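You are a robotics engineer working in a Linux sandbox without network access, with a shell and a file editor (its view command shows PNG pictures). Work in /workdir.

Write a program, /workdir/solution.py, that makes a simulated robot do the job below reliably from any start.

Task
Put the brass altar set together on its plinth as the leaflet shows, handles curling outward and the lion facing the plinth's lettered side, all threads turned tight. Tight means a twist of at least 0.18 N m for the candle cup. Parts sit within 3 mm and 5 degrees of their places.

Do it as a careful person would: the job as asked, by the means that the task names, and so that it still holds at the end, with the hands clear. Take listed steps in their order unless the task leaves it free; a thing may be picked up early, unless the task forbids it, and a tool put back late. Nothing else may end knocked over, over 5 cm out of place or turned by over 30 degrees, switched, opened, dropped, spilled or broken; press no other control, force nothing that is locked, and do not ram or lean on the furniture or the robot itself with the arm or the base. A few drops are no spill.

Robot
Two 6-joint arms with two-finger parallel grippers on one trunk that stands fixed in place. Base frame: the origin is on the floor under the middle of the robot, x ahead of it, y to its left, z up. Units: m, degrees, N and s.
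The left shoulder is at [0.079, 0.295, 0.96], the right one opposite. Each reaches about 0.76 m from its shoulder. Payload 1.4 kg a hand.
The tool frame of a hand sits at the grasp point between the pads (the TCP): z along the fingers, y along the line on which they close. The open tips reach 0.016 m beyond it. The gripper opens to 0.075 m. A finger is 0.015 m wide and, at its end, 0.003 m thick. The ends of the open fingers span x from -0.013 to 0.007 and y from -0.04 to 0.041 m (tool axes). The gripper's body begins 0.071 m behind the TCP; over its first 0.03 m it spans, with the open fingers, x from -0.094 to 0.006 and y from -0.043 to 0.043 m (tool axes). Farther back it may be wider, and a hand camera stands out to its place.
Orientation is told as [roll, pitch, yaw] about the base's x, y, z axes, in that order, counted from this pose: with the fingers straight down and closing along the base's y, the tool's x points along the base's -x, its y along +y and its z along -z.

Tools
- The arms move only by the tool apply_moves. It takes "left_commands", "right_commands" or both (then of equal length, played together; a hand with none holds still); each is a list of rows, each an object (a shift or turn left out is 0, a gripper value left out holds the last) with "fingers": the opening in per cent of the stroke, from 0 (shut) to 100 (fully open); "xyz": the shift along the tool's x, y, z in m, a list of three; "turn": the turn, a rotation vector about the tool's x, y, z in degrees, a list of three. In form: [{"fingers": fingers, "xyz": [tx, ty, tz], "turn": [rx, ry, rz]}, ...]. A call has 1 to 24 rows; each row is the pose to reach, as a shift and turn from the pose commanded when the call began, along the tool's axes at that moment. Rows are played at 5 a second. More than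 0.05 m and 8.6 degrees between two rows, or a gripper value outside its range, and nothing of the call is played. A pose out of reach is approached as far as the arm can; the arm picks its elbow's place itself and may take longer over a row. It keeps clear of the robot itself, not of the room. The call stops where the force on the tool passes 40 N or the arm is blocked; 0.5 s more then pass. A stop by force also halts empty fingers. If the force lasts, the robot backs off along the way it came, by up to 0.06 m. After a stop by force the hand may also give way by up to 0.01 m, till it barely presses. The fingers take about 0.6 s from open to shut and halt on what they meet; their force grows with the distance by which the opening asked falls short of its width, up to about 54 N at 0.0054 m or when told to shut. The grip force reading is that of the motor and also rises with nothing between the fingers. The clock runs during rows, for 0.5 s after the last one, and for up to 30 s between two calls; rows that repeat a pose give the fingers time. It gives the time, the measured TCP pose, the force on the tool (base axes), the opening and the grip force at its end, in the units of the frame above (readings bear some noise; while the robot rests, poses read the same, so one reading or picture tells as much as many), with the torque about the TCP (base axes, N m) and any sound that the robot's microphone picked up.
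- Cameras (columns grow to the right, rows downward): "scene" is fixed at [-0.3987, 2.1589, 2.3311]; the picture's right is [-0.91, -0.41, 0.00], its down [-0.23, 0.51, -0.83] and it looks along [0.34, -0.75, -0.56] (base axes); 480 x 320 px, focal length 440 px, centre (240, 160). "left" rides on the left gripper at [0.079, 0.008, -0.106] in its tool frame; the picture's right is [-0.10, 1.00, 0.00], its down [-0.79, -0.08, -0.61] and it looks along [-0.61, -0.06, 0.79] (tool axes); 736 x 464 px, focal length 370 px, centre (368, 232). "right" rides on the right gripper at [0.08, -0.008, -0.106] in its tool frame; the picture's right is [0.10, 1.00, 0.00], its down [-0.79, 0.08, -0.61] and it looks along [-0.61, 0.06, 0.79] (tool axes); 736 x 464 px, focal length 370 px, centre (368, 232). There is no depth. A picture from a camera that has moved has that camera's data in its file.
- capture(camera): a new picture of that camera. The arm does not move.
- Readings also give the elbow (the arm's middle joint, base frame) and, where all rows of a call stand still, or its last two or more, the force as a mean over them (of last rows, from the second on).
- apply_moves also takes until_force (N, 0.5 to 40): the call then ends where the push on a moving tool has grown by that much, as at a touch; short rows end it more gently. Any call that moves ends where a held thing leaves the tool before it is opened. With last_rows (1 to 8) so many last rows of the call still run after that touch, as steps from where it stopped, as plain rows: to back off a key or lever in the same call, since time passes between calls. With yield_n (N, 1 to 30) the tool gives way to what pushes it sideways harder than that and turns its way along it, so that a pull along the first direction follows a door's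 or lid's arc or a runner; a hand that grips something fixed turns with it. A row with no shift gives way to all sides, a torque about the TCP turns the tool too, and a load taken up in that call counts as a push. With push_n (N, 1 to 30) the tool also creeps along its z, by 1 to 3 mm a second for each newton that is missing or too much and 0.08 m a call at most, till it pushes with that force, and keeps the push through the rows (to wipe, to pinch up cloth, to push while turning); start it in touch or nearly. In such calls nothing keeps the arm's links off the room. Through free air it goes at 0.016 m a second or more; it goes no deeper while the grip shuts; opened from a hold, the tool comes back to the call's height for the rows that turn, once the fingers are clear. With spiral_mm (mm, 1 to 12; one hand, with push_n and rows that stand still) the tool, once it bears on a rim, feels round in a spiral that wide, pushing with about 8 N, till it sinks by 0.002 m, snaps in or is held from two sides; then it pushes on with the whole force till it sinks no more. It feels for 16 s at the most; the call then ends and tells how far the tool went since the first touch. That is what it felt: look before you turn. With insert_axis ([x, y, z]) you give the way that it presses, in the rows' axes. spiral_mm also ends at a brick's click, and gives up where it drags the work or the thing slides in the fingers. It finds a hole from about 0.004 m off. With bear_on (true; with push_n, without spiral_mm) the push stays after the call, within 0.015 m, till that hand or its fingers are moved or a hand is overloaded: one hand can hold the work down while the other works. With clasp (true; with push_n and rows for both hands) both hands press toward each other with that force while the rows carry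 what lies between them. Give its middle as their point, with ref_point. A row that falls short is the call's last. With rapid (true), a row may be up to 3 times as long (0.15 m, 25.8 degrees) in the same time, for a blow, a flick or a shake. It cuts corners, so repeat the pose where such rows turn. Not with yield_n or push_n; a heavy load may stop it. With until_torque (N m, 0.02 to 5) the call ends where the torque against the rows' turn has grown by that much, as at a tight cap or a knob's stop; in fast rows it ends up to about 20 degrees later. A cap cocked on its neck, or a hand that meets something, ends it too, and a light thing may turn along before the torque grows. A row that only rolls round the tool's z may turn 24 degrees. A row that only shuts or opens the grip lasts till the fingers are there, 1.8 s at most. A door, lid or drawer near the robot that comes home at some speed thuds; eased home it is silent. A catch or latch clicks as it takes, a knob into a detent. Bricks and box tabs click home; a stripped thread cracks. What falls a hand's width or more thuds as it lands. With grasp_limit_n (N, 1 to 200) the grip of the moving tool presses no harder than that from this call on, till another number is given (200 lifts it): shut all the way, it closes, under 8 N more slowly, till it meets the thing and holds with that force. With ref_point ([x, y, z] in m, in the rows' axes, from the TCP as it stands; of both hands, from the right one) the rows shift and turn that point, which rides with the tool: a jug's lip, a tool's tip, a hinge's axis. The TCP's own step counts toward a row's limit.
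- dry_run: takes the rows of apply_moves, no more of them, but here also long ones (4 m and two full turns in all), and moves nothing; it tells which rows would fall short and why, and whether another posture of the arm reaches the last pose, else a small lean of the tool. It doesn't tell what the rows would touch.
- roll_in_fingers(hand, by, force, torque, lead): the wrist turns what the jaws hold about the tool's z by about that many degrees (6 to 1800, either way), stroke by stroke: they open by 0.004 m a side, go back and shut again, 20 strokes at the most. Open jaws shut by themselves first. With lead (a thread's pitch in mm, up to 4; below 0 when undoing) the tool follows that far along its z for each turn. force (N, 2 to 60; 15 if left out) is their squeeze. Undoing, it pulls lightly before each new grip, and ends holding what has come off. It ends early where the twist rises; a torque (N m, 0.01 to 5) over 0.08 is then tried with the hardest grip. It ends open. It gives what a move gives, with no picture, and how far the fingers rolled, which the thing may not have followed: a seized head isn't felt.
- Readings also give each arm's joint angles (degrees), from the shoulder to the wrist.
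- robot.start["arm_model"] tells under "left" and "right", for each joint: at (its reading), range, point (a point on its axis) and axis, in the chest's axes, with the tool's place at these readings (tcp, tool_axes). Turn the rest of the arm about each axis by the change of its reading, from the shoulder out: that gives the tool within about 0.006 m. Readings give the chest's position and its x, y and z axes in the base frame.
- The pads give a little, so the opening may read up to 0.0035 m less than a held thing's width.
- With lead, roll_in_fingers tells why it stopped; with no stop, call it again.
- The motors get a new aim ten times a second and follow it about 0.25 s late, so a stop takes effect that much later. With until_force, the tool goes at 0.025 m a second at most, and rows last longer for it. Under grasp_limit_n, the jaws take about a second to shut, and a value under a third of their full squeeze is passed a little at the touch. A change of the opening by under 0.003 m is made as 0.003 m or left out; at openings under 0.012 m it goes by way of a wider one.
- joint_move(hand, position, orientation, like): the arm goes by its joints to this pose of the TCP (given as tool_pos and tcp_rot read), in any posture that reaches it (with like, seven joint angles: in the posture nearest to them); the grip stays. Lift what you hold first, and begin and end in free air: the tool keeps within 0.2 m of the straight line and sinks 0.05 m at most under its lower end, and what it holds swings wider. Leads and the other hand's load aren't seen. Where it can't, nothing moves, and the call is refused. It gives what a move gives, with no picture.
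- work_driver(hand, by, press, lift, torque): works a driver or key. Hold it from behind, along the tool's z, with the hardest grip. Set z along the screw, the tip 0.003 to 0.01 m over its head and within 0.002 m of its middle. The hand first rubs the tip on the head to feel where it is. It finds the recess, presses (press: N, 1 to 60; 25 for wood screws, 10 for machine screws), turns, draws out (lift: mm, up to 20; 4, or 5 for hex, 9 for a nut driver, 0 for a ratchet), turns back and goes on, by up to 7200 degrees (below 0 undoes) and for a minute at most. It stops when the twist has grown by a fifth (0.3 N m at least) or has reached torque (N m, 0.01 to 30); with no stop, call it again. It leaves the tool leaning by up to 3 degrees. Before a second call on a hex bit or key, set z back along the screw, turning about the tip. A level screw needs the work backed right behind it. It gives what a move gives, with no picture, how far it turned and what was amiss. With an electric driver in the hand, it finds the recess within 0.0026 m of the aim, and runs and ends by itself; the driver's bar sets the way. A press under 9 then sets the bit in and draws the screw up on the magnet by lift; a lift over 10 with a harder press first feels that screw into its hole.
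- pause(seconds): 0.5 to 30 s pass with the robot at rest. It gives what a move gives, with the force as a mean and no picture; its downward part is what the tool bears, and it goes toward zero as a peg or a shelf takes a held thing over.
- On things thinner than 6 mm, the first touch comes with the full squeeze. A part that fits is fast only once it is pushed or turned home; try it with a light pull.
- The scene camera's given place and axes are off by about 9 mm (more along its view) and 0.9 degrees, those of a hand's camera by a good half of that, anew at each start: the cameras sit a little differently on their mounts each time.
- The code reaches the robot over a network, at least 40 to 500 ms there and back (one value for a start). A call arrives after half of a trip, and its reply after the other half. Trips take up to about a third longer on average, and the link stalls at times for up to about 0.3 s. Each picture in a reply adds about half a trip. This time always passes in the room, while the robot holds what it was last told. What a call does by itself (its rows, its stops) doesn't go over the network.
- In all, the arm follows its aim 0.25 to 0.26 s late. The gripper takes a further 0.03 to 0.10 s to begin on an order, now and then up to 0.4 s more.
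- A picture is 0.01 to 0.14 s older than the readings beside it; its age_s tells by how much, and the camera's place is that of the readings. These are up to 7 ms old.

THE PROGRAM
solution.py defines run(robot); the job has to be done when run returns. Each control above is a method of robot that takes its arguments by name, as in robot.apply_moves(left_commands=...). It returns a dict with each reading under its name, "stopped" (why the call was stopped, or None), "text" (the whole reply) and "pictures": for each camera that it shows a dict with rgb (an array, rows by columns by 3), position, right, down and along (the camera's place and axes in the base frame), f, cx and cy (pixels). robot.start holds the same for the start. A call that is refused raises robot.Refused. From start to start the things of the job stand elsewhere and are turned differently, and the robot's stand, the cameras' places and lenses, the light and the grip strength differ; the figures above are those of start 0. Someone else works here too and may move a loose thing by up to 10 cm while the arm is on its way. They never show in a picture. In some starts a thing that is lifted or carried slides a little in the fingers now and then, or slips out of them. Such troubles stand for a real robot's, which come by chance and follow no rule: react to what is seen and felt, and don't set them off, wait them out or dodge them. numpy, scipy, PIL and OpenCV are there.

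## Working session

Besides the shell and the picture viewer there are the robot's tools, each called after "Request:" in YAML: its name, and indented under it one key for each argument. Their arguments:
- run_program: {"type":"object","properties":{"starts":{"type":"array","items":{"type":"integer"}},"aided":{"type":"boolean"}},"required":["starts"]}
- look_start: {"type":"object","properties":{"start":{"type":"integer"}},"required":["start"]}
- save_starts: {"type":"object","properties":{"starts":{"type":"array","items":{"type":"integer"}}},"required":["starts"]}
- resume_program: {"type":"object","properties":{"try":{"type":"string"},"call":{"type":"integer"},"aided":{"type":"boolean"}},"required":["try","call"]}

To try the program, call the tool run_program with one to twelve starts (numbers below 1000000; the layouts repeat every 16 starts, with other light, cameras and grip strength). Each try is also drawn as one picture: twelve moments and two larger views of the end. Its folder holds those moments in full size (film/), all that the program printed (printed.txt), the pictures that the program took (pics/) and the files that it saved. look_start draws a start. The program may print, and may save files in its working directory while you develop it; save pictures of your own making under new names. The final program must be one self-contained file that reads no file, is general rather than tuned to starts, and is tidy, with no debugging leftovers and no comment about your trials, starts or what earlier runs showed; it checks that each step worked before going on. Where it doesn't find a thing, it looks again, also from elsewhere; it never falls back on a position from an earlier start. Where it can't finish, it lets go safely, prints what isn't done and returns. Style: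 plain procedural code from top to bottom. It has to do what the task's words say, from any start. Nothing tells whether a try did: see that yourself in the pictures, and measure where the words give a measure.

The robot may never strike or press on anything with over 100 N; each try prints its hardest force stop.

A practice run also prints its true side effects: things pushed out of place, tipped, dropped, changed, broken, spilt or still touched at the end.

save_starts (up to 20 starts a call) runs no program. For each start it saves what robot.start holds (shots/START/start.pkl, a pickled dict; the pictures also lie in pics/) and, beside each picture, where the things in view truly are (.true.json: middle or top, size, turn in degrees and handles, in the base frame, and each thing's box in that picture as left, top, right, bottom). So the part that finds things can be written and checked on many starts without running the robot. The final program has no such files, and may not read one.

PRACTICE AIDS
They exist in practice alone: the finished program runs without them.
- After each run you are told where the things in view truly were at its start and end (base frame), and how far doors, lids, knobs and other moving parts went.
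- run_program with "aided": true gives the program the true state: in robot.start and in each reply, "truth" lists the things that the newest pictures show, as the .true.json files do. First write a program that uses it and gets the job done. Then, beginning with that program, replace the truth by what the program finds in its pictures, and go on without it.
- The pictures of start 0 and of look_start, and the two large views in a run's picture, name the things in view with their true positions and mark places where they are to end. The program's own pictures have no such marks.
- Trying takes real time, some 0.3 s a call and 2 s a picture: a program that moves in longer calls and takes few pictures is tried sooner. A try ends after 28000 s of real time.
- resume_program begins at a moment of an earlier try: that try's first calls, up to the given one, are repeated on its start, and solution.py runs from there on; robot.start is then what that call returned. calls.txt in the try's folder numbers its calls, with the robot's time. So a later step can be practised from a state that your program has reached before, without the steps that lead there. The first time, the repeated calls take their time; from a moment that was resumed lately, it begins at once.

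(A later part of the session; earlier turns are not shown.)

View /workdir/tmp/m.png

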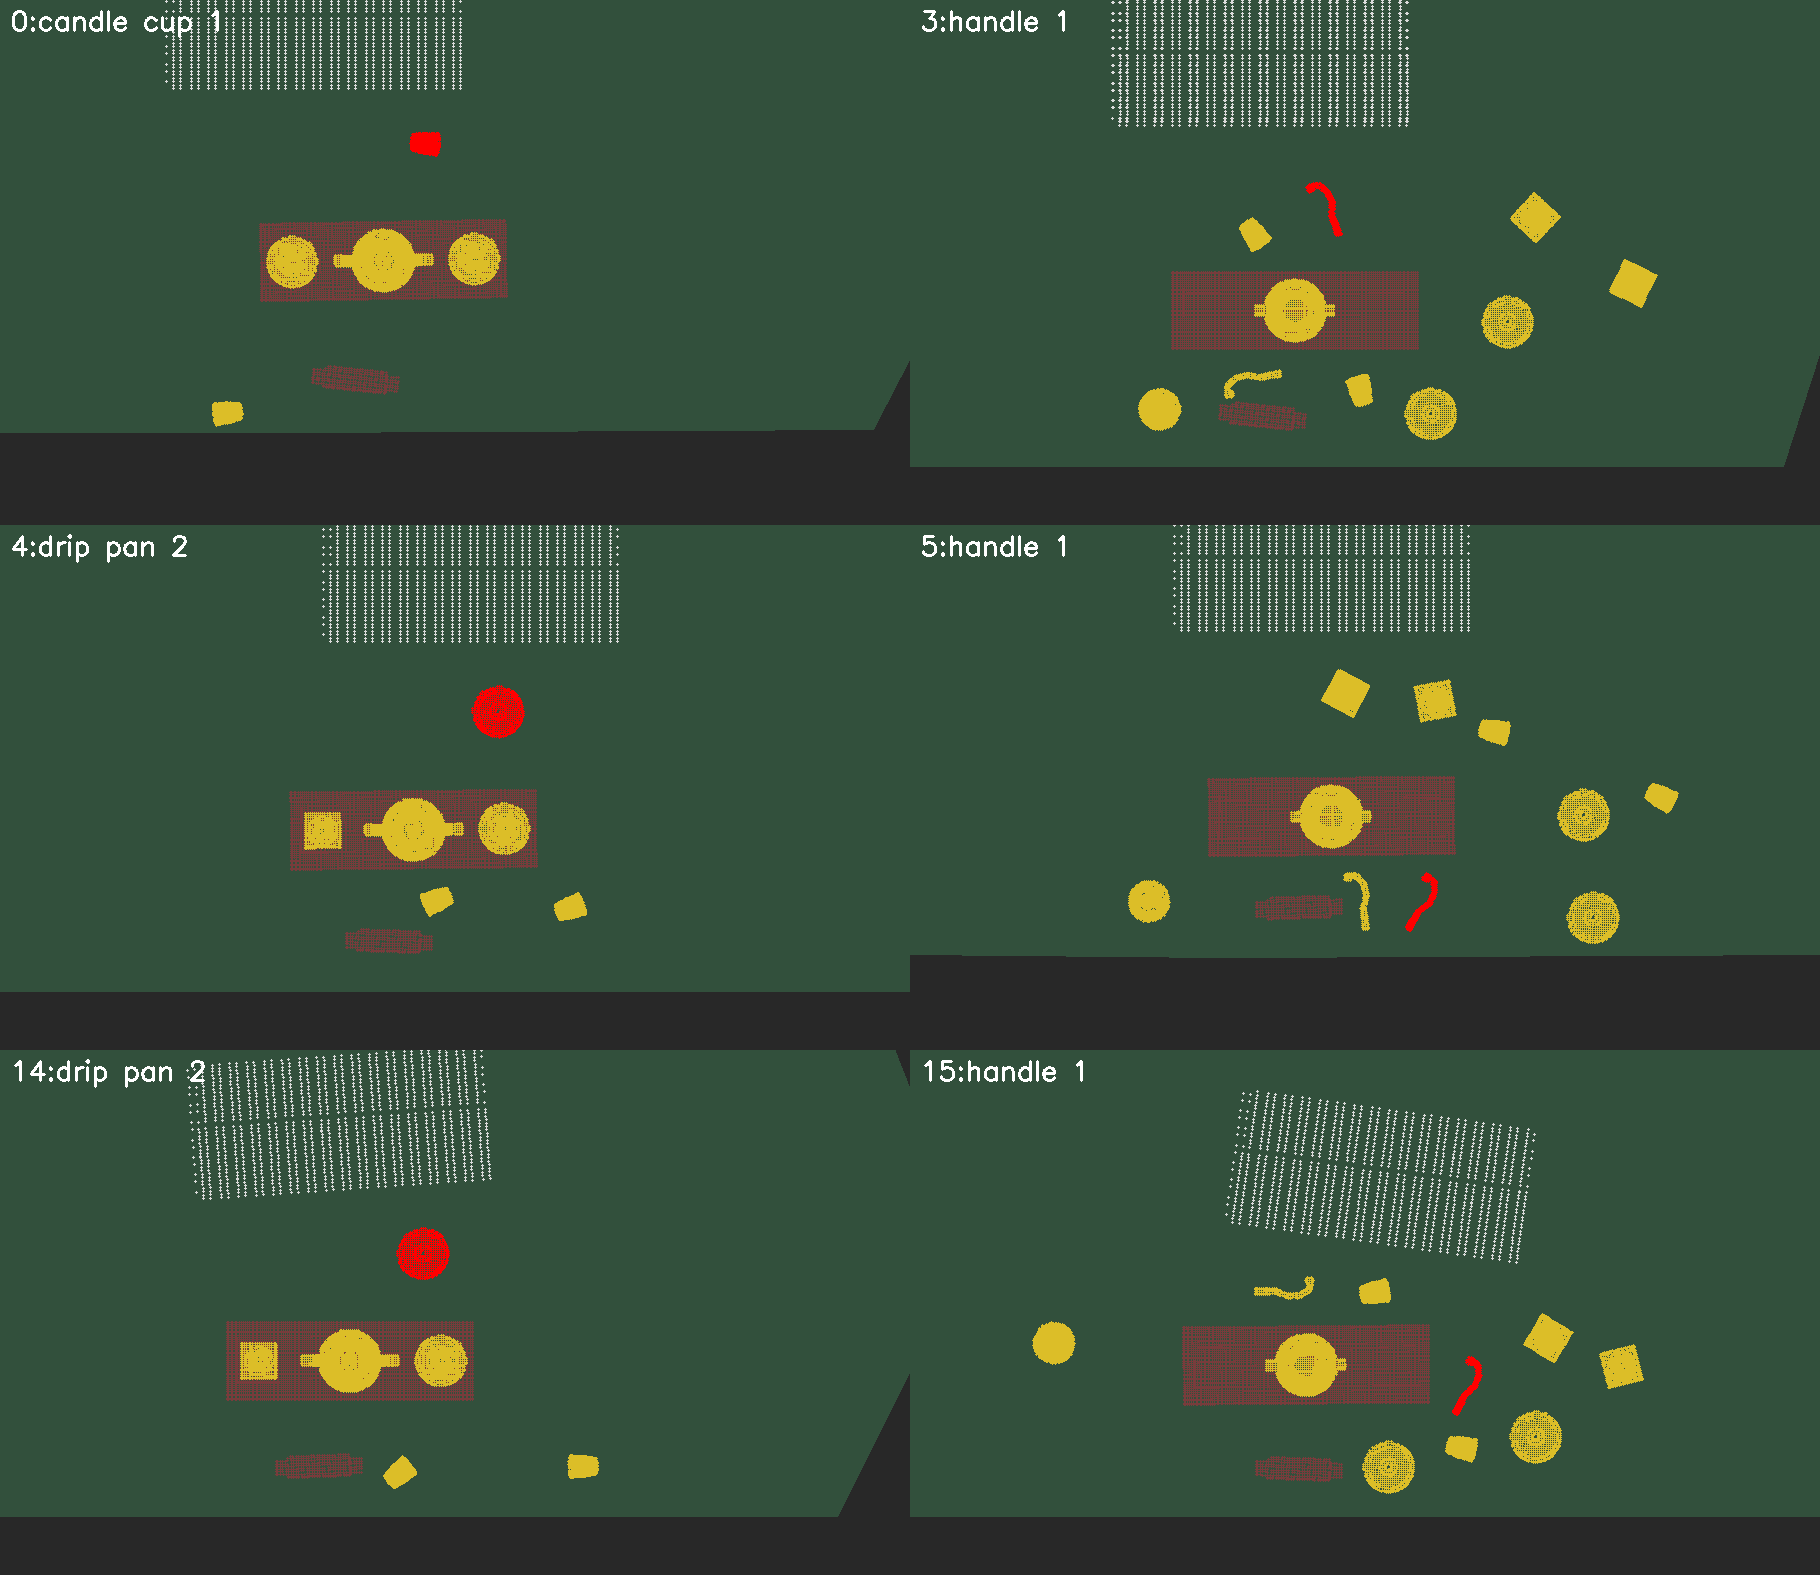

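```bash
cd /workdir; ls; ls dev tmp; wc -l dev/*.py
```

```text
data
dev
old
pics
runs
shots
solution.py
start0
tmp
dev:
__pycache__
build.py
devtools.py
p0_dev.py
p1_geometry.py
p2_shapes.py
p3_frames.py
p4_vision.py
p5_motion.py
p6_scene.py
p7_plan.py
p8_skills.py
p9_run.py

tmp:
P_ash.pkl
P_censer.pkl
P_cup.pkl
P_handle.pkl
P_lid.pkl
P_pan.pkl
P_stick.pkl
__pycache__
a.py
all1.sh
all4.sh
c4.py
cal4.pkl
cal4b.pkl
col.py
crops.py
exp.py
f1.py
f2.py
fs.py
h.py
kinfit.py
lefts.png
m.png
m1.png
m2.png
m3.png
m_ash.png
m_censer.png
m_cup.png
m_handle.png
m_lid.png
m_pan.png
m_stick.png
mont.py
o1.txt
o2.txt
res.sh
resume.txt
rows2.pkl
scenes.png
sh.py
sol.py
st0.pkl
st1.pkl
st10.pkl
st11.pkl
st12.pkl
st13.pkl
st14.pkl
st15.pkl
st2.pkl
st3.pkl
st4.pkl
st5.pkl
st6.pkl
st7.pkl
st8.pkl
st9.pkl
store.py
sv.py
t1.py
t10.py
t11.py
t12.py
t13.py
t14.py
t2.py
t3.py
t4.py
t5.py
t6.py
t7.py
t8.py
t9.py
tr0.txt
tr13.txt
tr2.txt
tr8.txt
true_tools.pkl
truth.py
z.py
     7 dev/build.py
    56 dev/devtools.py
     3 dev/p0_dev.py
   232 dev/p1_geometry.py
   151 dev/p2_shapes.py
   183 dev/p3_frames.py
   234 dev/p4_vision.py
   189 dev/p5_motion.py
   320 dev/p6_scene.py
   291 dev/p7_plan.py
   313 dev/p8_skills.py
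   169 dev/p9_run.py
  2148 total
```

```bash
cd /workdir; cat dev/p1_geometry.py dev/p2_shapes.py dev/p3_frames.py
```

```text
import cv2
import numpy as np
from scipy.interpolate import CubicSpline
from scipy.linalg import block_diag
from scipy.ndimage import map_coordinates
from scipy.spatial import ConvexHull, cKDTree
from scipy.spatial.transform import Rotation

# ---------------------------------------------------------------- geometry

MM = 0.001
UP = np.array([0.0, 0.0, 1.0])


def unit(v):
    v = np.asarray(v, float)
    return v / (np.linalg.norm(v, axis=-1, keepdims=True) + 1e-12)


def pose(R=np.eye(3), p=(0, 0, 0)):
    """A 4 x 4 pose. This and the next helpers also take stacks of poses."""
    T = np.zeros(np.broadcast_shapes(np.shape(R)[:-2], np.shape(p)[:-1]) + (4, 4))
    T[..., :3, :3], T[..., :3, 3], T[..., 3, 3] = R, p, 1
    return T


def shift(x=0.0, y=0.0, z=0.0):
    return pose(p=np.stack(np.broadcast_arrays(x, y, z), -1))


def turn(axis, degrees):
    i, j = {"x": (1, 2), "y": (2, 0), "z": (0, 1)}[axis]
    c, s = np.cos(np.radians(degrees)), np.sin(np.radians(degrees))
    T = np.tile(np.eye(4), np.shape(degrees) + (1, 1))
    T[..., i, i], T[..., i, j], T[..., j, i], T[..., j, j] = c, -s, s, c
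    return T


def inverse(T):
    R = np.swapaxes(T[..., :3, :3], -1, -2)
    return pose(R, -(R @ T[..., :3, 3:])[..., 0])


def apply(T, points):
    moved = np.asarray(points) @ np.swapaxes(T[..., :3, :3], -1, -2)
    return moved + (T[:3, 3] if T.ndim == 2 else T[..., None, :3, 3])


def combine(*stacks):
    """Every product of one pose from each stack."""
    T = np.eye(4)[None]
    for stack_of_poses in stacks:
        T = (T[:, None] @ np.reshape(stack_of_poses, (1, -1, 4, 4))).reshape(-1, 4, 4)
    return T


def from_twist(x):
    return pose(cv2.Rodrigues(np.array(x[3:], float))[0], x[:3])


def to_twist(T):
    return np.r_[T[:3, 3], Rotation.from_matrix(T[:3, :3]).as_rotvec()]


def gap(A, B):
    """Distance (m) and angle (degrees) between two poses."""
    x = to_twist(inverse(A) @ B)
    return np.linalg.norm(x[:3]), np.degrees(np.linalg.norm(x[3:]))


def heading(v):
    return np.degrees(np.arctan2(v[..., 1], v[..., 0]))


def lean(T):
    """The angle of a pose's z axis from straight up."""
    return np.degrees(np.arccos(np.clip(T[..., 2, 2], -1, 1)))


def wrap(degrees, period=360.0):
    return (degrees + period / 2) % period - period / 2


# ---------------------------------------------------------------- solids, in mm


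def polygon_distance(polygon, u, v):
    """Signed distance to a polygon, negative inside."""
    best, inside = np.full(u.shape, np.inf), np.zeros(u.shape, bool)
    for a, b in zip(polygon, np.roll(polygon, -1, 0)):
        e, du, dv = b - a, u - a[0], v - a[1]
        t = np.clip((du * e[0] + dv * e[1]) / (e @ e + 1e-12), 0, 1)
        best = np.minimum(best, (du - t * e[0]) ** 2 + (dv - t * e[1]) ** 2)
        inside ^= ((a[1] > v) != (b[1] > v)) & (du < e[0] * dv / (e[1] + 1e-12))
    return np.sqrt(best) * np.where(inside, -1, 1)


def profile_distance(profile, r, z):
    """Signed distance to a profile of (radius, height); an open one is closed inward."""
    if np.abs(profile[0] - profile[-1]).max() > 1e-9:
        profile = np.vstack([[-500, profile[0, 1]], profile, [-500, profile[-1, 1]]])
    if r.size < 50000:
        return polygon_distance(profile, r, z)
    step = max(0.25, np.sqrt(np.ptp(r) * np.ptp(z) / 60000))
    table = polygon_distance(profile, *np.meshgrid(np.arange(r.min(), r.max() + step, step),
                                                   np.arange(z.min(), z.max() + step, step), indexing="ij"))
    return map_coordinates(table, [(r - r.min()) / step, (z - z.min()) / step], order=1, mode="nearest")


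def lathe(profile, T=np.eye(4), sectors=64):
    """A solid of revolution; the profile runs from the bottom round the outside."""
    profile = np.array(profile, float)
    a = np.arange(sectors) * 2 * np.pi / sectors
    r, z = profile[:, :1], profile[:, 1:]
    mesh = np.stack([r * np.cos(a), r * np.sin(a), z + 0 * a], -1)
    return dict(mesh=mesh, T=T, distance=lambda p: profile_distance(profile, np.hypot(p[:, 0], p[:, 1]), p[:, 2]))


def moulding(outline, profile, T=np.eye(4)):
    """An anticlockwise outline, widened by r at each height z of the profile."""
    outline, profile = np.array(outline, float), np.array(profile, float)
    out = unit(np.roll(outline, -1, 0) - outline)[:, ::-1] * [1, -1]
    mitre = (out + np.roll(out, 1, 0)) / (1 + np.sum(out * np.roll(out, 1, 0), 1, keepdims=True))
    mesh = np.array([np.c_[outline + r * mitre, np.full(len(outline), z)] for r, z in profile])

    def distance(p):
        if len(outline) == 4:
            r = np.max([(p[:, :2] - a) @ n for a, n in zip(outline, out)], 0)
        else:
            r = polygon_distance(outline, p[:, 0], p[:, 1])
        return profile_distance(profile, r, p[:, 2])
    return dict(mesh=mesh, T=T, distance=distance)


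def rectangle(a, b):
    return [(a, -b), (a, b), (-a, b), (-a, -b)]


def slab(bottom, top):
    return [(-0.3, bottom), (0, bottom), (0, top), (-0.3, top)]


def box(x0, x1, y0, y1, z0, z1):
    return moulding([(x1, y0), (x1, y1), (x0, y1), (x0, y0)], slab(z0, z1))


def curve(points):
    """A smooth profile through the points."""
    t = np.arange(len(points))
    return list(CubicSpline(t, points, bc_type="natural")(np.arange(0, t[-1] + 0.1, 0.5)))


def spheroid(centre, radius, half_length=None, axis=(0, 0, 1)):
    a = np.linspace(-np.pi / 2, np.pi / 2, 13)
    R = Rotation.align_vectors([unit(axis)], [UP])[0].as_matrix()
    return lathe(np.c_[radius * np.cos(a), (half_length or radius) * np.sin(a)], pose(R, centre), 20)


def stack(levels):
    """A solid through rectangles (z, x0, x1, y0, y1) at rising heights."""
    L = np.array(levels, float)
    rings = [[(x1, y0, z), (x1, y1, z), (x0, y1, z), (x0, y0, z)] for z, x0, x1, y0, y1 in L]
    mesh = np.array([[np.mean(rings[0], 0)] * 4] + rings + [[np.mean(rings[-1], 0)] * 4])

    def distance(p):
        x0, x1, y0, y1 = (np.interp(p[:, 2], L[:, 0], L[:, k]) for k in (1, 2, 3, 4))
        d = np.array([np.maximum(0.75 * (x0 - p[:, 0]), p[:, 0] - x1), np.maximum(y0 - p[:, 1], p[:, 1] - y1),
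                      np.maximum(L[0, 0] - p[:, 2], p[:, 2] - L[-1, 0])])
        return np.linalg.norm(np.maximum(d, 0), axis=0) + np.minimum(d.max(0), 0)
    return dict(mesh=mesh, T=np.eye(4), distance=distance)


def solids_distance(solids, points):
    return np.min([s["distance"](apply(inverse(s["T"]), points)) for s in solids] + [np.full(len(points), 1e3)], 0)


def mesh_edges(solid):
    """Start, end and the two face normals of every edge of a solid."""
    A = apply(solid["T"], solid["mesh"])
    B = np.roll(A, -1, 1)
    N = unit(np.cross(B[:-1] - A[1:], B[1:] - A[:-1]))
    rings, seams = (A[1:-1], B[1:-1], N[:-1], N[1:]), (A[:-1], A[1:], np.roll(N, 1, 1), N)
    return [np.vstack([r.reshape(-1, 3), s.reshape(-1, 3)]) for r, s in zip(rings, seams)]


def build_model(solids, step=1.0):
    """Edge samples, surface points and a distance grid of a union of solids, in metres."""
    samples = []
    for solid in solids:
        a, b, n1, n2 = mesh_edges(solid)
        count = np.ceil(np.linalg.norm(b - a, axis=1) / 1.2 - 1e-6).astype(int)
        count[np.sum(n1 * n2, 1) > 1 - 1e-7] = 0
        edge = np.repeat(np.arange(len(a)), count)
        along = (np.arange(len(edge)) - np.repeat(np.cumsum(count) - count, count) + 0.5) / count[edge]
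        p = a[edge] + along[:, None] * (b - a)[edge]
        others = [s for s in solids if s is not solid]
        bare = np.maximum(*(solids_distance(others, p + 0.4 * n[edge]) for n in (n1, n2))) > 0.1
        samples.append([x[bare] for x in (p, (b - a)[edge] / count[edge, None], n1[edge], n2[edge])])
    p, piece, n1, n2 = (np.vstack(x) for x in zip(*samples))
    corners = np.vstack([apply(s["T"], s["mesh"]).reshape(-1, 3) for s in solids])
    low, high = corners.min(0) - 4 * step, corners.max(0) + 4 * step
    cells = np.stack(np.meshgrid(*(np.arange(a, b, step) for a, b in zip(low, high)), indexing="ij"), -1)
    grid = solids_distance(solids, cells.reshape(-1, 3)).reshape(cells.shape[:3])
    skin = cells[(grid <= 0.3 * step) & (grid > -0.9 * step)]
    skin = skin[np.unique(np.floor(skin / max(3.0, 2.5 * step)), axis=0, return_index=True)[1]]
    return dict(p=p * MM, piece=piece * MM, n1=n1, n2=n2, crease=np.sum(n1 * n2, 1) < np.cos(np.radians(24)),
                grid=(grid * MM).astype(np.float32), low=low * MM, high=cells[-1, -1, -1] * MM, step=step * MM,
                skin=skin * MM, hull=corners[ConvexHull(corners).vertices] * MM, centre=cells[grid < 0].mean(0) * MM)


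def model_distance(model, points):
    """Distance of points (in the model's frame) from its surface."""
    near = np.clip(points, model["low"], model["high"])
    d = map_coordinates(model["grid"], ((near - model["low"]) / model["step"]).T, order=1, mode="nearest")
    beyond = np.linalg.norm(points - near, axis=1)
    return np.where(beyond > 0, np.hypot(beyond + 3 * model["step"], d - 3 * model["step"]), d)


def blocked(model, points, eye, margin):
    """Which of the points the model hides from the eye (all in the model's frame)."""
    ray = eye - points
    length = np.linalg.norm(ray, axis=1)
    ray = ray / length[:, None] + 1e-12
    a, b = (model["low"] - points) / ray, (model["high"] - points) / ray
    first, last = np.maximum(np.minimum(a, b).max(1), 0), np.minimum(np.maximum(a, b).min(1), length)
    hit = last > first
    if hit.any():
        count = int(min(90, (last - first)[hit].max() / (1.3 * model["step"]))) + 2
        t = first[hit, None] + (last - first)[hit, None] * np.linspace(0, 1, count)
        d = model_distance(model, (points[hit, None] + t[..., None] * ray[hit, None]).reshape(-1, 3)).reshape(t.shape)
        hit[hit] = (d < np.minimum(margin, 0.1 * t) - 0.15 * MM).any(1)
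    return hit

# ---------------------------------------------------------------- the things, in mm, each on its own foot

LEG_HEADINGS = (-90, 30, 150)
PLINTH_TOP = 27.0
SOCKET_X, SOCKET_TOP = 49.4, 66.0


def plinth_solids():
    """The lettered side faces -y."""
    edge = [(2 * np.cos(a) - 2, PLINTH_TOP - 2 + 2 * np.sin(a)) for a in np.radians(np.arange(0, 91, 18))]
    frame = [(-1, 27), (0, 27), (0, 33.6), (-3.2, 33.6), (-5.1, 31.3), (-5.1, 27), (-1, 27)]
    return [moulding(rectangle(174.9, 54.9), [(-5, 4), (0, 4)] + edge + [(-5, PLINTH_TOP)])] + \
        [moulding(rectangle(30.8, 30.8), frame, shift(x)) for x in (-130, 130)]


def ring_solids():
    ring = [(11, 27), (12.1, 27), (12.1, 32.7), (8.9, 32.7), (6.8, 29.8), (6.8, 27), (11, 27)]
    return [lathe(ring, turn("z", a) @ shift(32), 40) for a in LEG_HEADINGS]


def censer_solids():
    body = [(0, 22), (16, 22.5)] + curve([(25, 26), (31, 31), (38.2, 38), (42, 46), (43.7, 52.2)]) + \
        [(44.5, 53.2), (44.5, 54.6)] + curve([(43.7, 55.5), (41.1, 63), (36.4, 70), (27.7, 77.4)]) + \
        [(27.7, 94.4), (29, 95.9), (29, 97), (24.5, 97), (23.3, 92), (23.3, 51.5), (0, 51.5)]
    socket = [(-7, 47.8), (0, 47.8), (0, SOCKET_TOP), (-1.7, SOCKET_TOP), (-3.1, 62.5), (-3.1, 51), (-7, 51)]
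    leg = [(0, 0), (3.6, 0)] + curve([(6, 2), (5.9, 6), (5.2, 12), (4.9, 18), (5.7, 24), (8.1, 30)]) + [(0, 36)]
    return [lathe(body)] + [moulding(rectangle(7.4, 7.4), socket, shift(x)) for x in (-SOCKET_X, SOCKET_X)] + \
        [lathe(leg, turn("z", a) @ shift(32), 24) for a in LEG_HEADINGS]


def ash_cup_solids():
    return [lathe([(0, 0), (19.7, 0), (22.4, 2.7), (22.4, 34), (29, 34), (29, 46), (20.8, 46), (19.6, 42.1),
                   (19.6, 3), (0, 3)])]


def handle_solids():
    """The curl points along +x."""
    inner = [(4.1, 15.1), (3.4, 30.1), (-3.5, 48.2), (-2.3, 63.2), (4.6, 74.5), (15.8, 77.5)]
    outer = [(14.7, 83.2), (0.6, 79.9), (-8.6, 65.4), (-9.7, 48.3), (-2.9, 30.1), (-4.1, 15.1)]
    return [moulding(inner + outer, slab(-7, 7), turn("x", 90)),
            lathe([(0, -7.5), (5.6, -7.5), (5.6, 7.5), (0, 7.5)], turn("x", 90) @ shift(15.6, 77.2), 32),
            moulding(rectangle(4.1, 4), [(-3, 0), (-0.9, 0), (0, 1.5), (0, 16), (-3, 16)])]


def lid_solids():
    """The lion faces -y."""
    dome = [(0, 0), (17, 0), (18.5, 1.5), (18.5, 8), (28.9, 8)] + \
        curve([(28.9, 10.9), (26.7, 15), (23.3, 19), (18.4, 23), (13.9, 26.3)]) + [(0, 26.3)]
    lion = [spheroid((0, -4.6, 54.2), 8.4), spheroid((0, -12.6, 52.4), 4.8), spheroid((0, -2.9, 39.5), 8.1, 8.6),
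            spheroid((0, 4.7, 33), 8.6, 10, (0, 1, 0)), spheroid((0, 13.9, 44.1), 3.4, 8.9, (0, 0.26, 1))]
    lion += [spheroid((7.5 * k, -2.9, 61.3), 1.5, 3.1) for k in (-1, 1)]
    lion += [spheroid((5.1 * k, -9.1, 33.3), 2.5, 8.5) for k in (-1, 1)]
    lion += [spheroid((8 * np.sin(a), 1.1, 52.2 + 8 * np.cos(a)), 2.7) for a in np.radians(np.arange(-3, 4) * 41.3)]
    return [lathe(dome)] + lion


def candlestick_solids():
    stem = [(0, 4)] + curve([(21.5, 10.7), (20.4, 15), (17.1, 20), (12.3, 24.6), (6.4, 28)]) + \
        [(6.4, 29), (10.4, 32), (10.4, 32.8), (6.4, 37.1)] + \
        curve([(8.5, 42), (11.2, 48), (12.5, 54), (12.8, 60), (10.5, 66), (8.5, 72), (7.8, 80), (7.6, 90)]) + \
        [(8.8, 95.1), (12, 99.5), (12, 104.2), (3.9, 104.2), (3.9, 130), (2.3, 131.7), (0, 131.7)]
    return [moulding(rectangle(24.8, 24.8), [(-5, 0), (0, 0), (0, 7.3), (-1.6, 10.7), (-5, 10.7)]),
            lathe(stem, sectors=48)]


def pan_solids():
    return [lathe([(4.2, 0), (27, 0), (36, 5.9), (36, 7.2), (25.8, 1.9), (11.9, 1.9), (11.9, 16), (4.2, 16), (4.2, 0)])]


def candle_cup_solids():
    return [lathe([(4.6, 10), (4.6, 0), (11.3, 0), (13.5, 13.7), (14.7, 17.9), (14.8, 32.8), (15.8, 37), (10.7, 37),
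                   (10.7, 17.3), (4.6, 17.3), (4.6, 10)], sectors=48)]


def leaflet_solids():
    return [moulding([(-97, 0), (97, 0), (10, 265), (2, 265)], slab(-210, 210), turn("x", 90))]


# A finger's cross-sections in the tool frame: z, x from and to, inner and outer face.
FINGER = [(-60, -90, 6.5, 4.7, 26.3), (-44, -66, 6.4, 3.8, 20.2), (-28, -48.3, 6.2, 2.9, 13.5),
          (-12, -33.6, 6.1, 1.8, 7.1), (-2, -19.3, 6, 0, 5.5), (6, -13.2, 6, 0, 4), (14, -4.9, 5.9, -0.1, 2.6)]

# Kind: its solids, the step of its distance grid, and its material.
SHAPES = {
    "plinth": (plinth_solids, 1.2, "wood"),
    "rings": (ring_solids, 0.8, "brass"),
    "censer": (censer_solids, 1.0, "brass"),
    "ash cup": (ash_cup_solids, 0.8, "copper"),
    "handle": (handle_solids, 0.6, "brass"),
    "lid": (lid_solids, 0.8, "brass"),
    "candlestick": (candlestick_solids, 0.8, "brass"),
    "drip pan": (pan_solids, 0.6, "brass"),
    "candle cup": (candle_cup_solids, 0.6, "brass"),
    "block": (lambda: [box(-45, 45, -15.5, 15.5, 0, 20), box(-61, 61, -11, 11, 0, 3)], 1.5, "wood"),
    "leaflet": (leaflet_solids, 5.0, "paper"),
    "finger +": (lambda: [stack(FINGER)], 1.0, "grey"),
    "finger -": (lambda: [stack([(z, a, b, -d, -c) for z, a, b, c, d in FINGER])], 1.0, "grey"),
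    "palm": (lambda: [box(-94, 10, -66, 66, -92, -57), box(-73, -15, -29, 29, -200, -92)], 3.0, "grey"),
}
MODELS = {}

# How many turns about its own axis leave a kind of part as it was; a round one is tried in 24.
FOLDS = {"censer": 1, "ash cup": 24, "handle": 1, "lid": 1, "candlestick": 4, "drip pan": 24, "candle cup": 24}

# In the leaflet's order: each part, what it sits on, its pose there, and how far it is lowered into it.
PLACES = {
    "censer": ("plinth", shift(z=PLINTH_TOP * MM), 0.006),
    "ash cup": ("censer", shift(z=0.063), 0.034),
    "handle 1": ("censer", shift(0.0494, 0, 0.051), 0.015),
    "handle 2": ("censer", shift(-0.0494, 0, 0.051) @ turn("z", 180), 0.015),
    "lid": ("ash cup", shift(z=0.038), 0.008),
    "candlestick 1": ("plinth", shift(0.13, 0, PLINTH_TOP * MM), 0.007),
    "candlestick 2": ("plinth", shift(-0.13, 0, PLINTH_TOP * MM), 0.007),
    "drip pan 1": ("candlestick 1", shift(z=0.1042), 0.027),
    "drip pan 2": ("candlestick 2", shift(z=0.1042), 0.027),
    "candle cup 1": ("candlestick 1", shift(z=0.1202), 0.011),
    "candle cup 2": ("candlestick 2", shift(z=0.1202), 0.011),
}
PARTS = {name: name.rstrip(" 12") for name in PLACES}


def symmetries(kind):
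    return turn("z", np.arange(FOLDS[kind]) * 360 / FOLDS[kind])


def headings(kind, rest, step=15):
    """A rest pose turned about the vertical, in all the ways that differ."""
    return turn("z", np.arange(0, 360 / (FOLDS[kind] if abs(rest[2, 2]) > 0.99 else 1), step)) @ rest


def rest_poses(kind):
    """The poses in which a part lies still on a level surface, with its centre over the origin."""
    centre = MODELS[kind]["centre"]
    planes = ConvexHull(MODELS[kind]["hull"] - centre).equations
    planes = planes[((-planes[:, 3:] * planes[:, :3]) @ planes[:, :3].T + planes[:, 3]).max(1) < 1e-5]
    rests = []
    for plane in planes[np.argsort(-planes[:, 3])]:
        if all((symmetries(kind)[:, :3, :3] @ plane[:3] @ T[2, :3]).min() > -np.cos(np.radians(20)) for T in rests):
            R = Rotation.align_vectors([-UP], [plane[:3]])[0].as_matrix()
            rests.append(pose(R, -plane[3] * UP - R @ centre))
    return rests


def build_models():
    for kind, (solids, step, paint) in SHAPES.items():
        MODELS[kind] = dict(build_model(solids(), step), paint=paint)
    for kind in FOLDS:
        MODELS[kind]["rests"] = rest_poses(kind)
    unshaded = MODELS["plinth"]["p"][:, 2] > 0.02
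    MODELS["plinth"].update({key: MODELS["plinth"][key][unshaded] for key in ("p", "piece", "n1", "n2", "crease")})

# ---------------------------------------------------------------- the scene: a tree of frames

SIDES = {"left": 1, "right": -1}
FRAMES = {}
STATE = {}


class Setback(Exception):
    """A step went wrong in a way that another look and another try may mend."""


class Lost(Setback):
    """A thing is not where it was thought to be."""

    def __init__(self, name, how):
        super().__init__("the %s %s" % (name, how))
        self.name = name


def add_frame(name, parent, rel, kind=None):
    FRAMES[name] = dict(parent=parent, rel=rel, drift=np.zeros(6), kind=kind, model=MODELS.get(kind))


def lineage(name):
    return [] if name is None else [name] + lineage(FRAMES[name]["parent"])


def world(name):
    return np.eye(4) if name is None else world(FRAMES[name]["parent"]) @ FRAMES[name]["rel"]


def put(name, T, parent=None):
    """Give a frame the world pose T; from now on it rides on the parent."""
    FRAMES[name].update(parent=parent, rel=inverse(world(parent)) @ T, drift=np.zeros(6))


def nudge(name, x):
    """Shift a frame along, and turn it in place about, its parent's axes. For a hand or arm, x corrects joints."""
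    frame = FRAMES[name]
    frame["drift"] = frame["drift"] + x
    frame["rel"] = pose(from_twist(x)[:3, :3] @ frame["rel"][:3, :3], frame["rel"][:3, 3] + x[:3])


def spread(x, y, z, rx, ry, rz):
    """The covariance of a pose from its spreads in mm and degrees."""
    return np.diag(np.r_[np.array([x, y, z]) * MM, np.radians([rx, ry, rz])] ** 2)


def bodies():
    return [name for name, frame in FRAMES.items() if frame["model"] is not None]


def obstacles():
    return [name for name in bodies() if lineage(name)[-1] not in SIDES]


def own_parts(hand):
    return [hand + " " + kind for kind in ("finger +", "finger -", "palm")]


def held(hand):
    return next((name for name in bodies() if FRAMES[name]["parent"] == hand and name not in own_parts(hand)), None)


def table_height():
    return world("table")[2, 3]


# ---------------------------------------------------------------- the arms

LIMITS = np.array([[-148, 173], [-88, 118], [30, 175], [-88, 88], [2, 178], [-118, 118]])
UPPER_ARM, FOREARM = 0.264, np.array([0.245, 0.06])
HOME = np.array([0, 7, 102, 71, 90, 0])
FINGERS_DOWN = turn("y", 180)
STROKE = 0.075
ARMS = {}


def other(hand):
    return "right" if hand == "left" else "left"


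def shoulder(hand):
    return STATE["chest"] @ shift(0.06, 0.3 * SIDES[hand])


def joint_frames(hand, q):
    """The frames of the six joints and of the tool."""
    side, q = SIDES[hand], np.moveaxis(q, -1, 0)
    frames = [ARMS[hand]["offset"] @ shoulder(hand) @ turn("z", -side * q[0])]
    for link in (shift(0.02) @ turn("y", q[1]), shift(z=UPPER_ARM) @ turn("y", q[2] - 90),
                 shift(FOREARM[0], 0, FOREARM[1]) @ turn("y", q[3]), shift(0.074) @ turn("z", side * (q[4] - 90)),
                 turn("x", -side * q[5]), shift(0.1663, 0, -0.044) @ turn("y", 90)):
        frames.append(frames[-1] @ link)
    return frames


def joint_levers(hand, frames, points):
    """How points on the tool move as each joint turns (points x 3 x 6)."""
    side = SIDES[hand]
    return np.stack([np.cross(sign * T[:3, k], points - T[:3, 3])
                     for T, k, sign in zip(frames, (2, 1, 1, 1, 2, 0), (-side, 1, 1, 1, side, -side))], -1)


def joint_angles(hand, T):
    """The joint angles of an arm without errors for tool poses."""
    side, T = SIDES[hand], inverse(shoulder(hand)) @ T
    wrist = T[..., :3, 3] - 0.1663 * T[..., :3, 2] - 0.044 * T[..., :3, 0]
    swing = np.arctan2(wrist[..., 1], wrist[..., 0])
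    c, s = np.cos(swing)[..., None], np.sin(swing)[..., None]
    ahead, across = c * T[..., 0, :3] + s * T[..., 1, :3], c * T[..., 1, :3] - s * T[..., 0, :3]
    yaw, pitch = np.arcsin(np.clip(across[..., 2], -1, 1)), np.arctan2(-T[..., 2, 2], ahead[..., 2])
    out = np.hypot(wrist[..., 0], wrist[..., 1]) - 0.02 - 0.074 * np.cos(pitch)
    high = wrist[..., 2] + 0.074 * np.sin(pitch)
    a, b, c = UPPER_ARM, np.hypot(*FOREARM), np.hypot(out, high)
    raised = np.arctan2(out, high) - np.arccos(np.clip((a * a + c * c - b * b) / (2 * a * c), -1, 1))
    bent = np.arccos(np.clip((c * c - a * a - b * b) / (2 * a * b), -1, 1)) + np.arctan2(*FOREARM[::-1])
    return np.degrees(np.stack([-side * swing, raised, bent, pitch - raised - bent + np.pi / 2, np.pi / 2 + side * yaw,
                                -side * np.arctan2(across[..., 0], across[..., 1])], -1))


def solve_joints(hand, T):
    """The joint angles for tool poses, and the degrees left to the nearest limit, as read and as the arm truly is."""
    q = joint_angles(hand, inverse(ARMS[hand]["offset"]) @ T)
    both = np.array([q - joint_errors(hand), joint_angles(hand, T)])
    return q, np.minimum(both - LIMITS[:, 0], LIMITS[:, 1] - both).min((0, -1))


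def leaning(azimuth, tilt, roll=0):
    """Fingers tilted from straight down toward an azimuth, then rolled."""
    return turn("z", azimuth) @ turn("y", -np.asarray(tilt)) @ FINGERS_DOWN @ turn("z", roll)


def joint_errors(hand):
    """What calibration found for the arm, and the correction for where the hand works now."""
    return np.degrees(FRAMES[hand + " arm"]["drift"] + FRAMES[hand]["drift"])


def joints(hand):
    return ARMS[hand]["read"] + joint_errors(hand)


def stage(readings):
    """Set the hands' frames from their joint readings and openings.

    An arm's joint errors come with an offset that leaves the tool's place right at the home posture."""
    for hand, (q, opening) in readings.items():
        arm, errors = ARMS[hand], np.degrees(FRAMES[hand + " arm"]["drift"])
        tools = joint_frames(hand, np.array([HOME, HOME + errors]))[-1]
        arm.update(read=q, opening=opening, offset=pose(p=(tools[0] - tools[1])[:3, 3]))
        arm["links"] = joint_frames(hand, joints(hand))
        FRAMES[hand]["rel"] = arm["links"][-1]
        FRAMES[hand + " finger +"]["rel"] = shift(y=opening / 2)
        FRAMES[hand + " finger -"]["rel"] = shift(y=-opening / 2)


def read_pose(reply, hand):
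    R = Rotation.from_euler("xyz", reply[hand + "_tcp_rot"], degrees=True).as_matrix()
    return pose(R, reply[hand + "_tool_pos"]) @ FINGERS_DOWN


def take_readings(reply):
    STATE["reply"] = reply
    STATE["readings"] = {h: (joint_angles(h, read_pose(reply, h)), reply[h + "_opening"]) for h in SIDES}
    stage(STATE["readings"])


def set_up_arms(robot):
    start = robot.start
    STATE.update(robot=robot, chest=pose(Rotation.from_matrix(np.array(start["chest axes"]).T).as_matrix(),
                                         start["chest position"]))
    for hand in SIDES:
        picture = start["pictures"][hand]
        R = Rotation.from_matrix(np.array([picture["right"], picture["down"], picture["along"]]).T).as_matrix()
        ARMS[hand] = dict(lens=np.array([picture["f"], picture["cx"] - 0.5, picture["cy"] - 0.5]), offset=np.eye(4))
        for name in (hand, hand + " arm"):
            add_frame(name, None, np.eye(4))
        add_frame(hand + " camera", hand, inverse(read_pose(start, hand)) @ pose(R, picture["position"]))
        for name in own_parts(hand):
            add_frame(name, hand, np.eye(4), name[len(hand) + 1:])
    add_frame("table", None, shift(z=STATE["chest"][2, 3] - 0.22))
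    take_readings(start)
```

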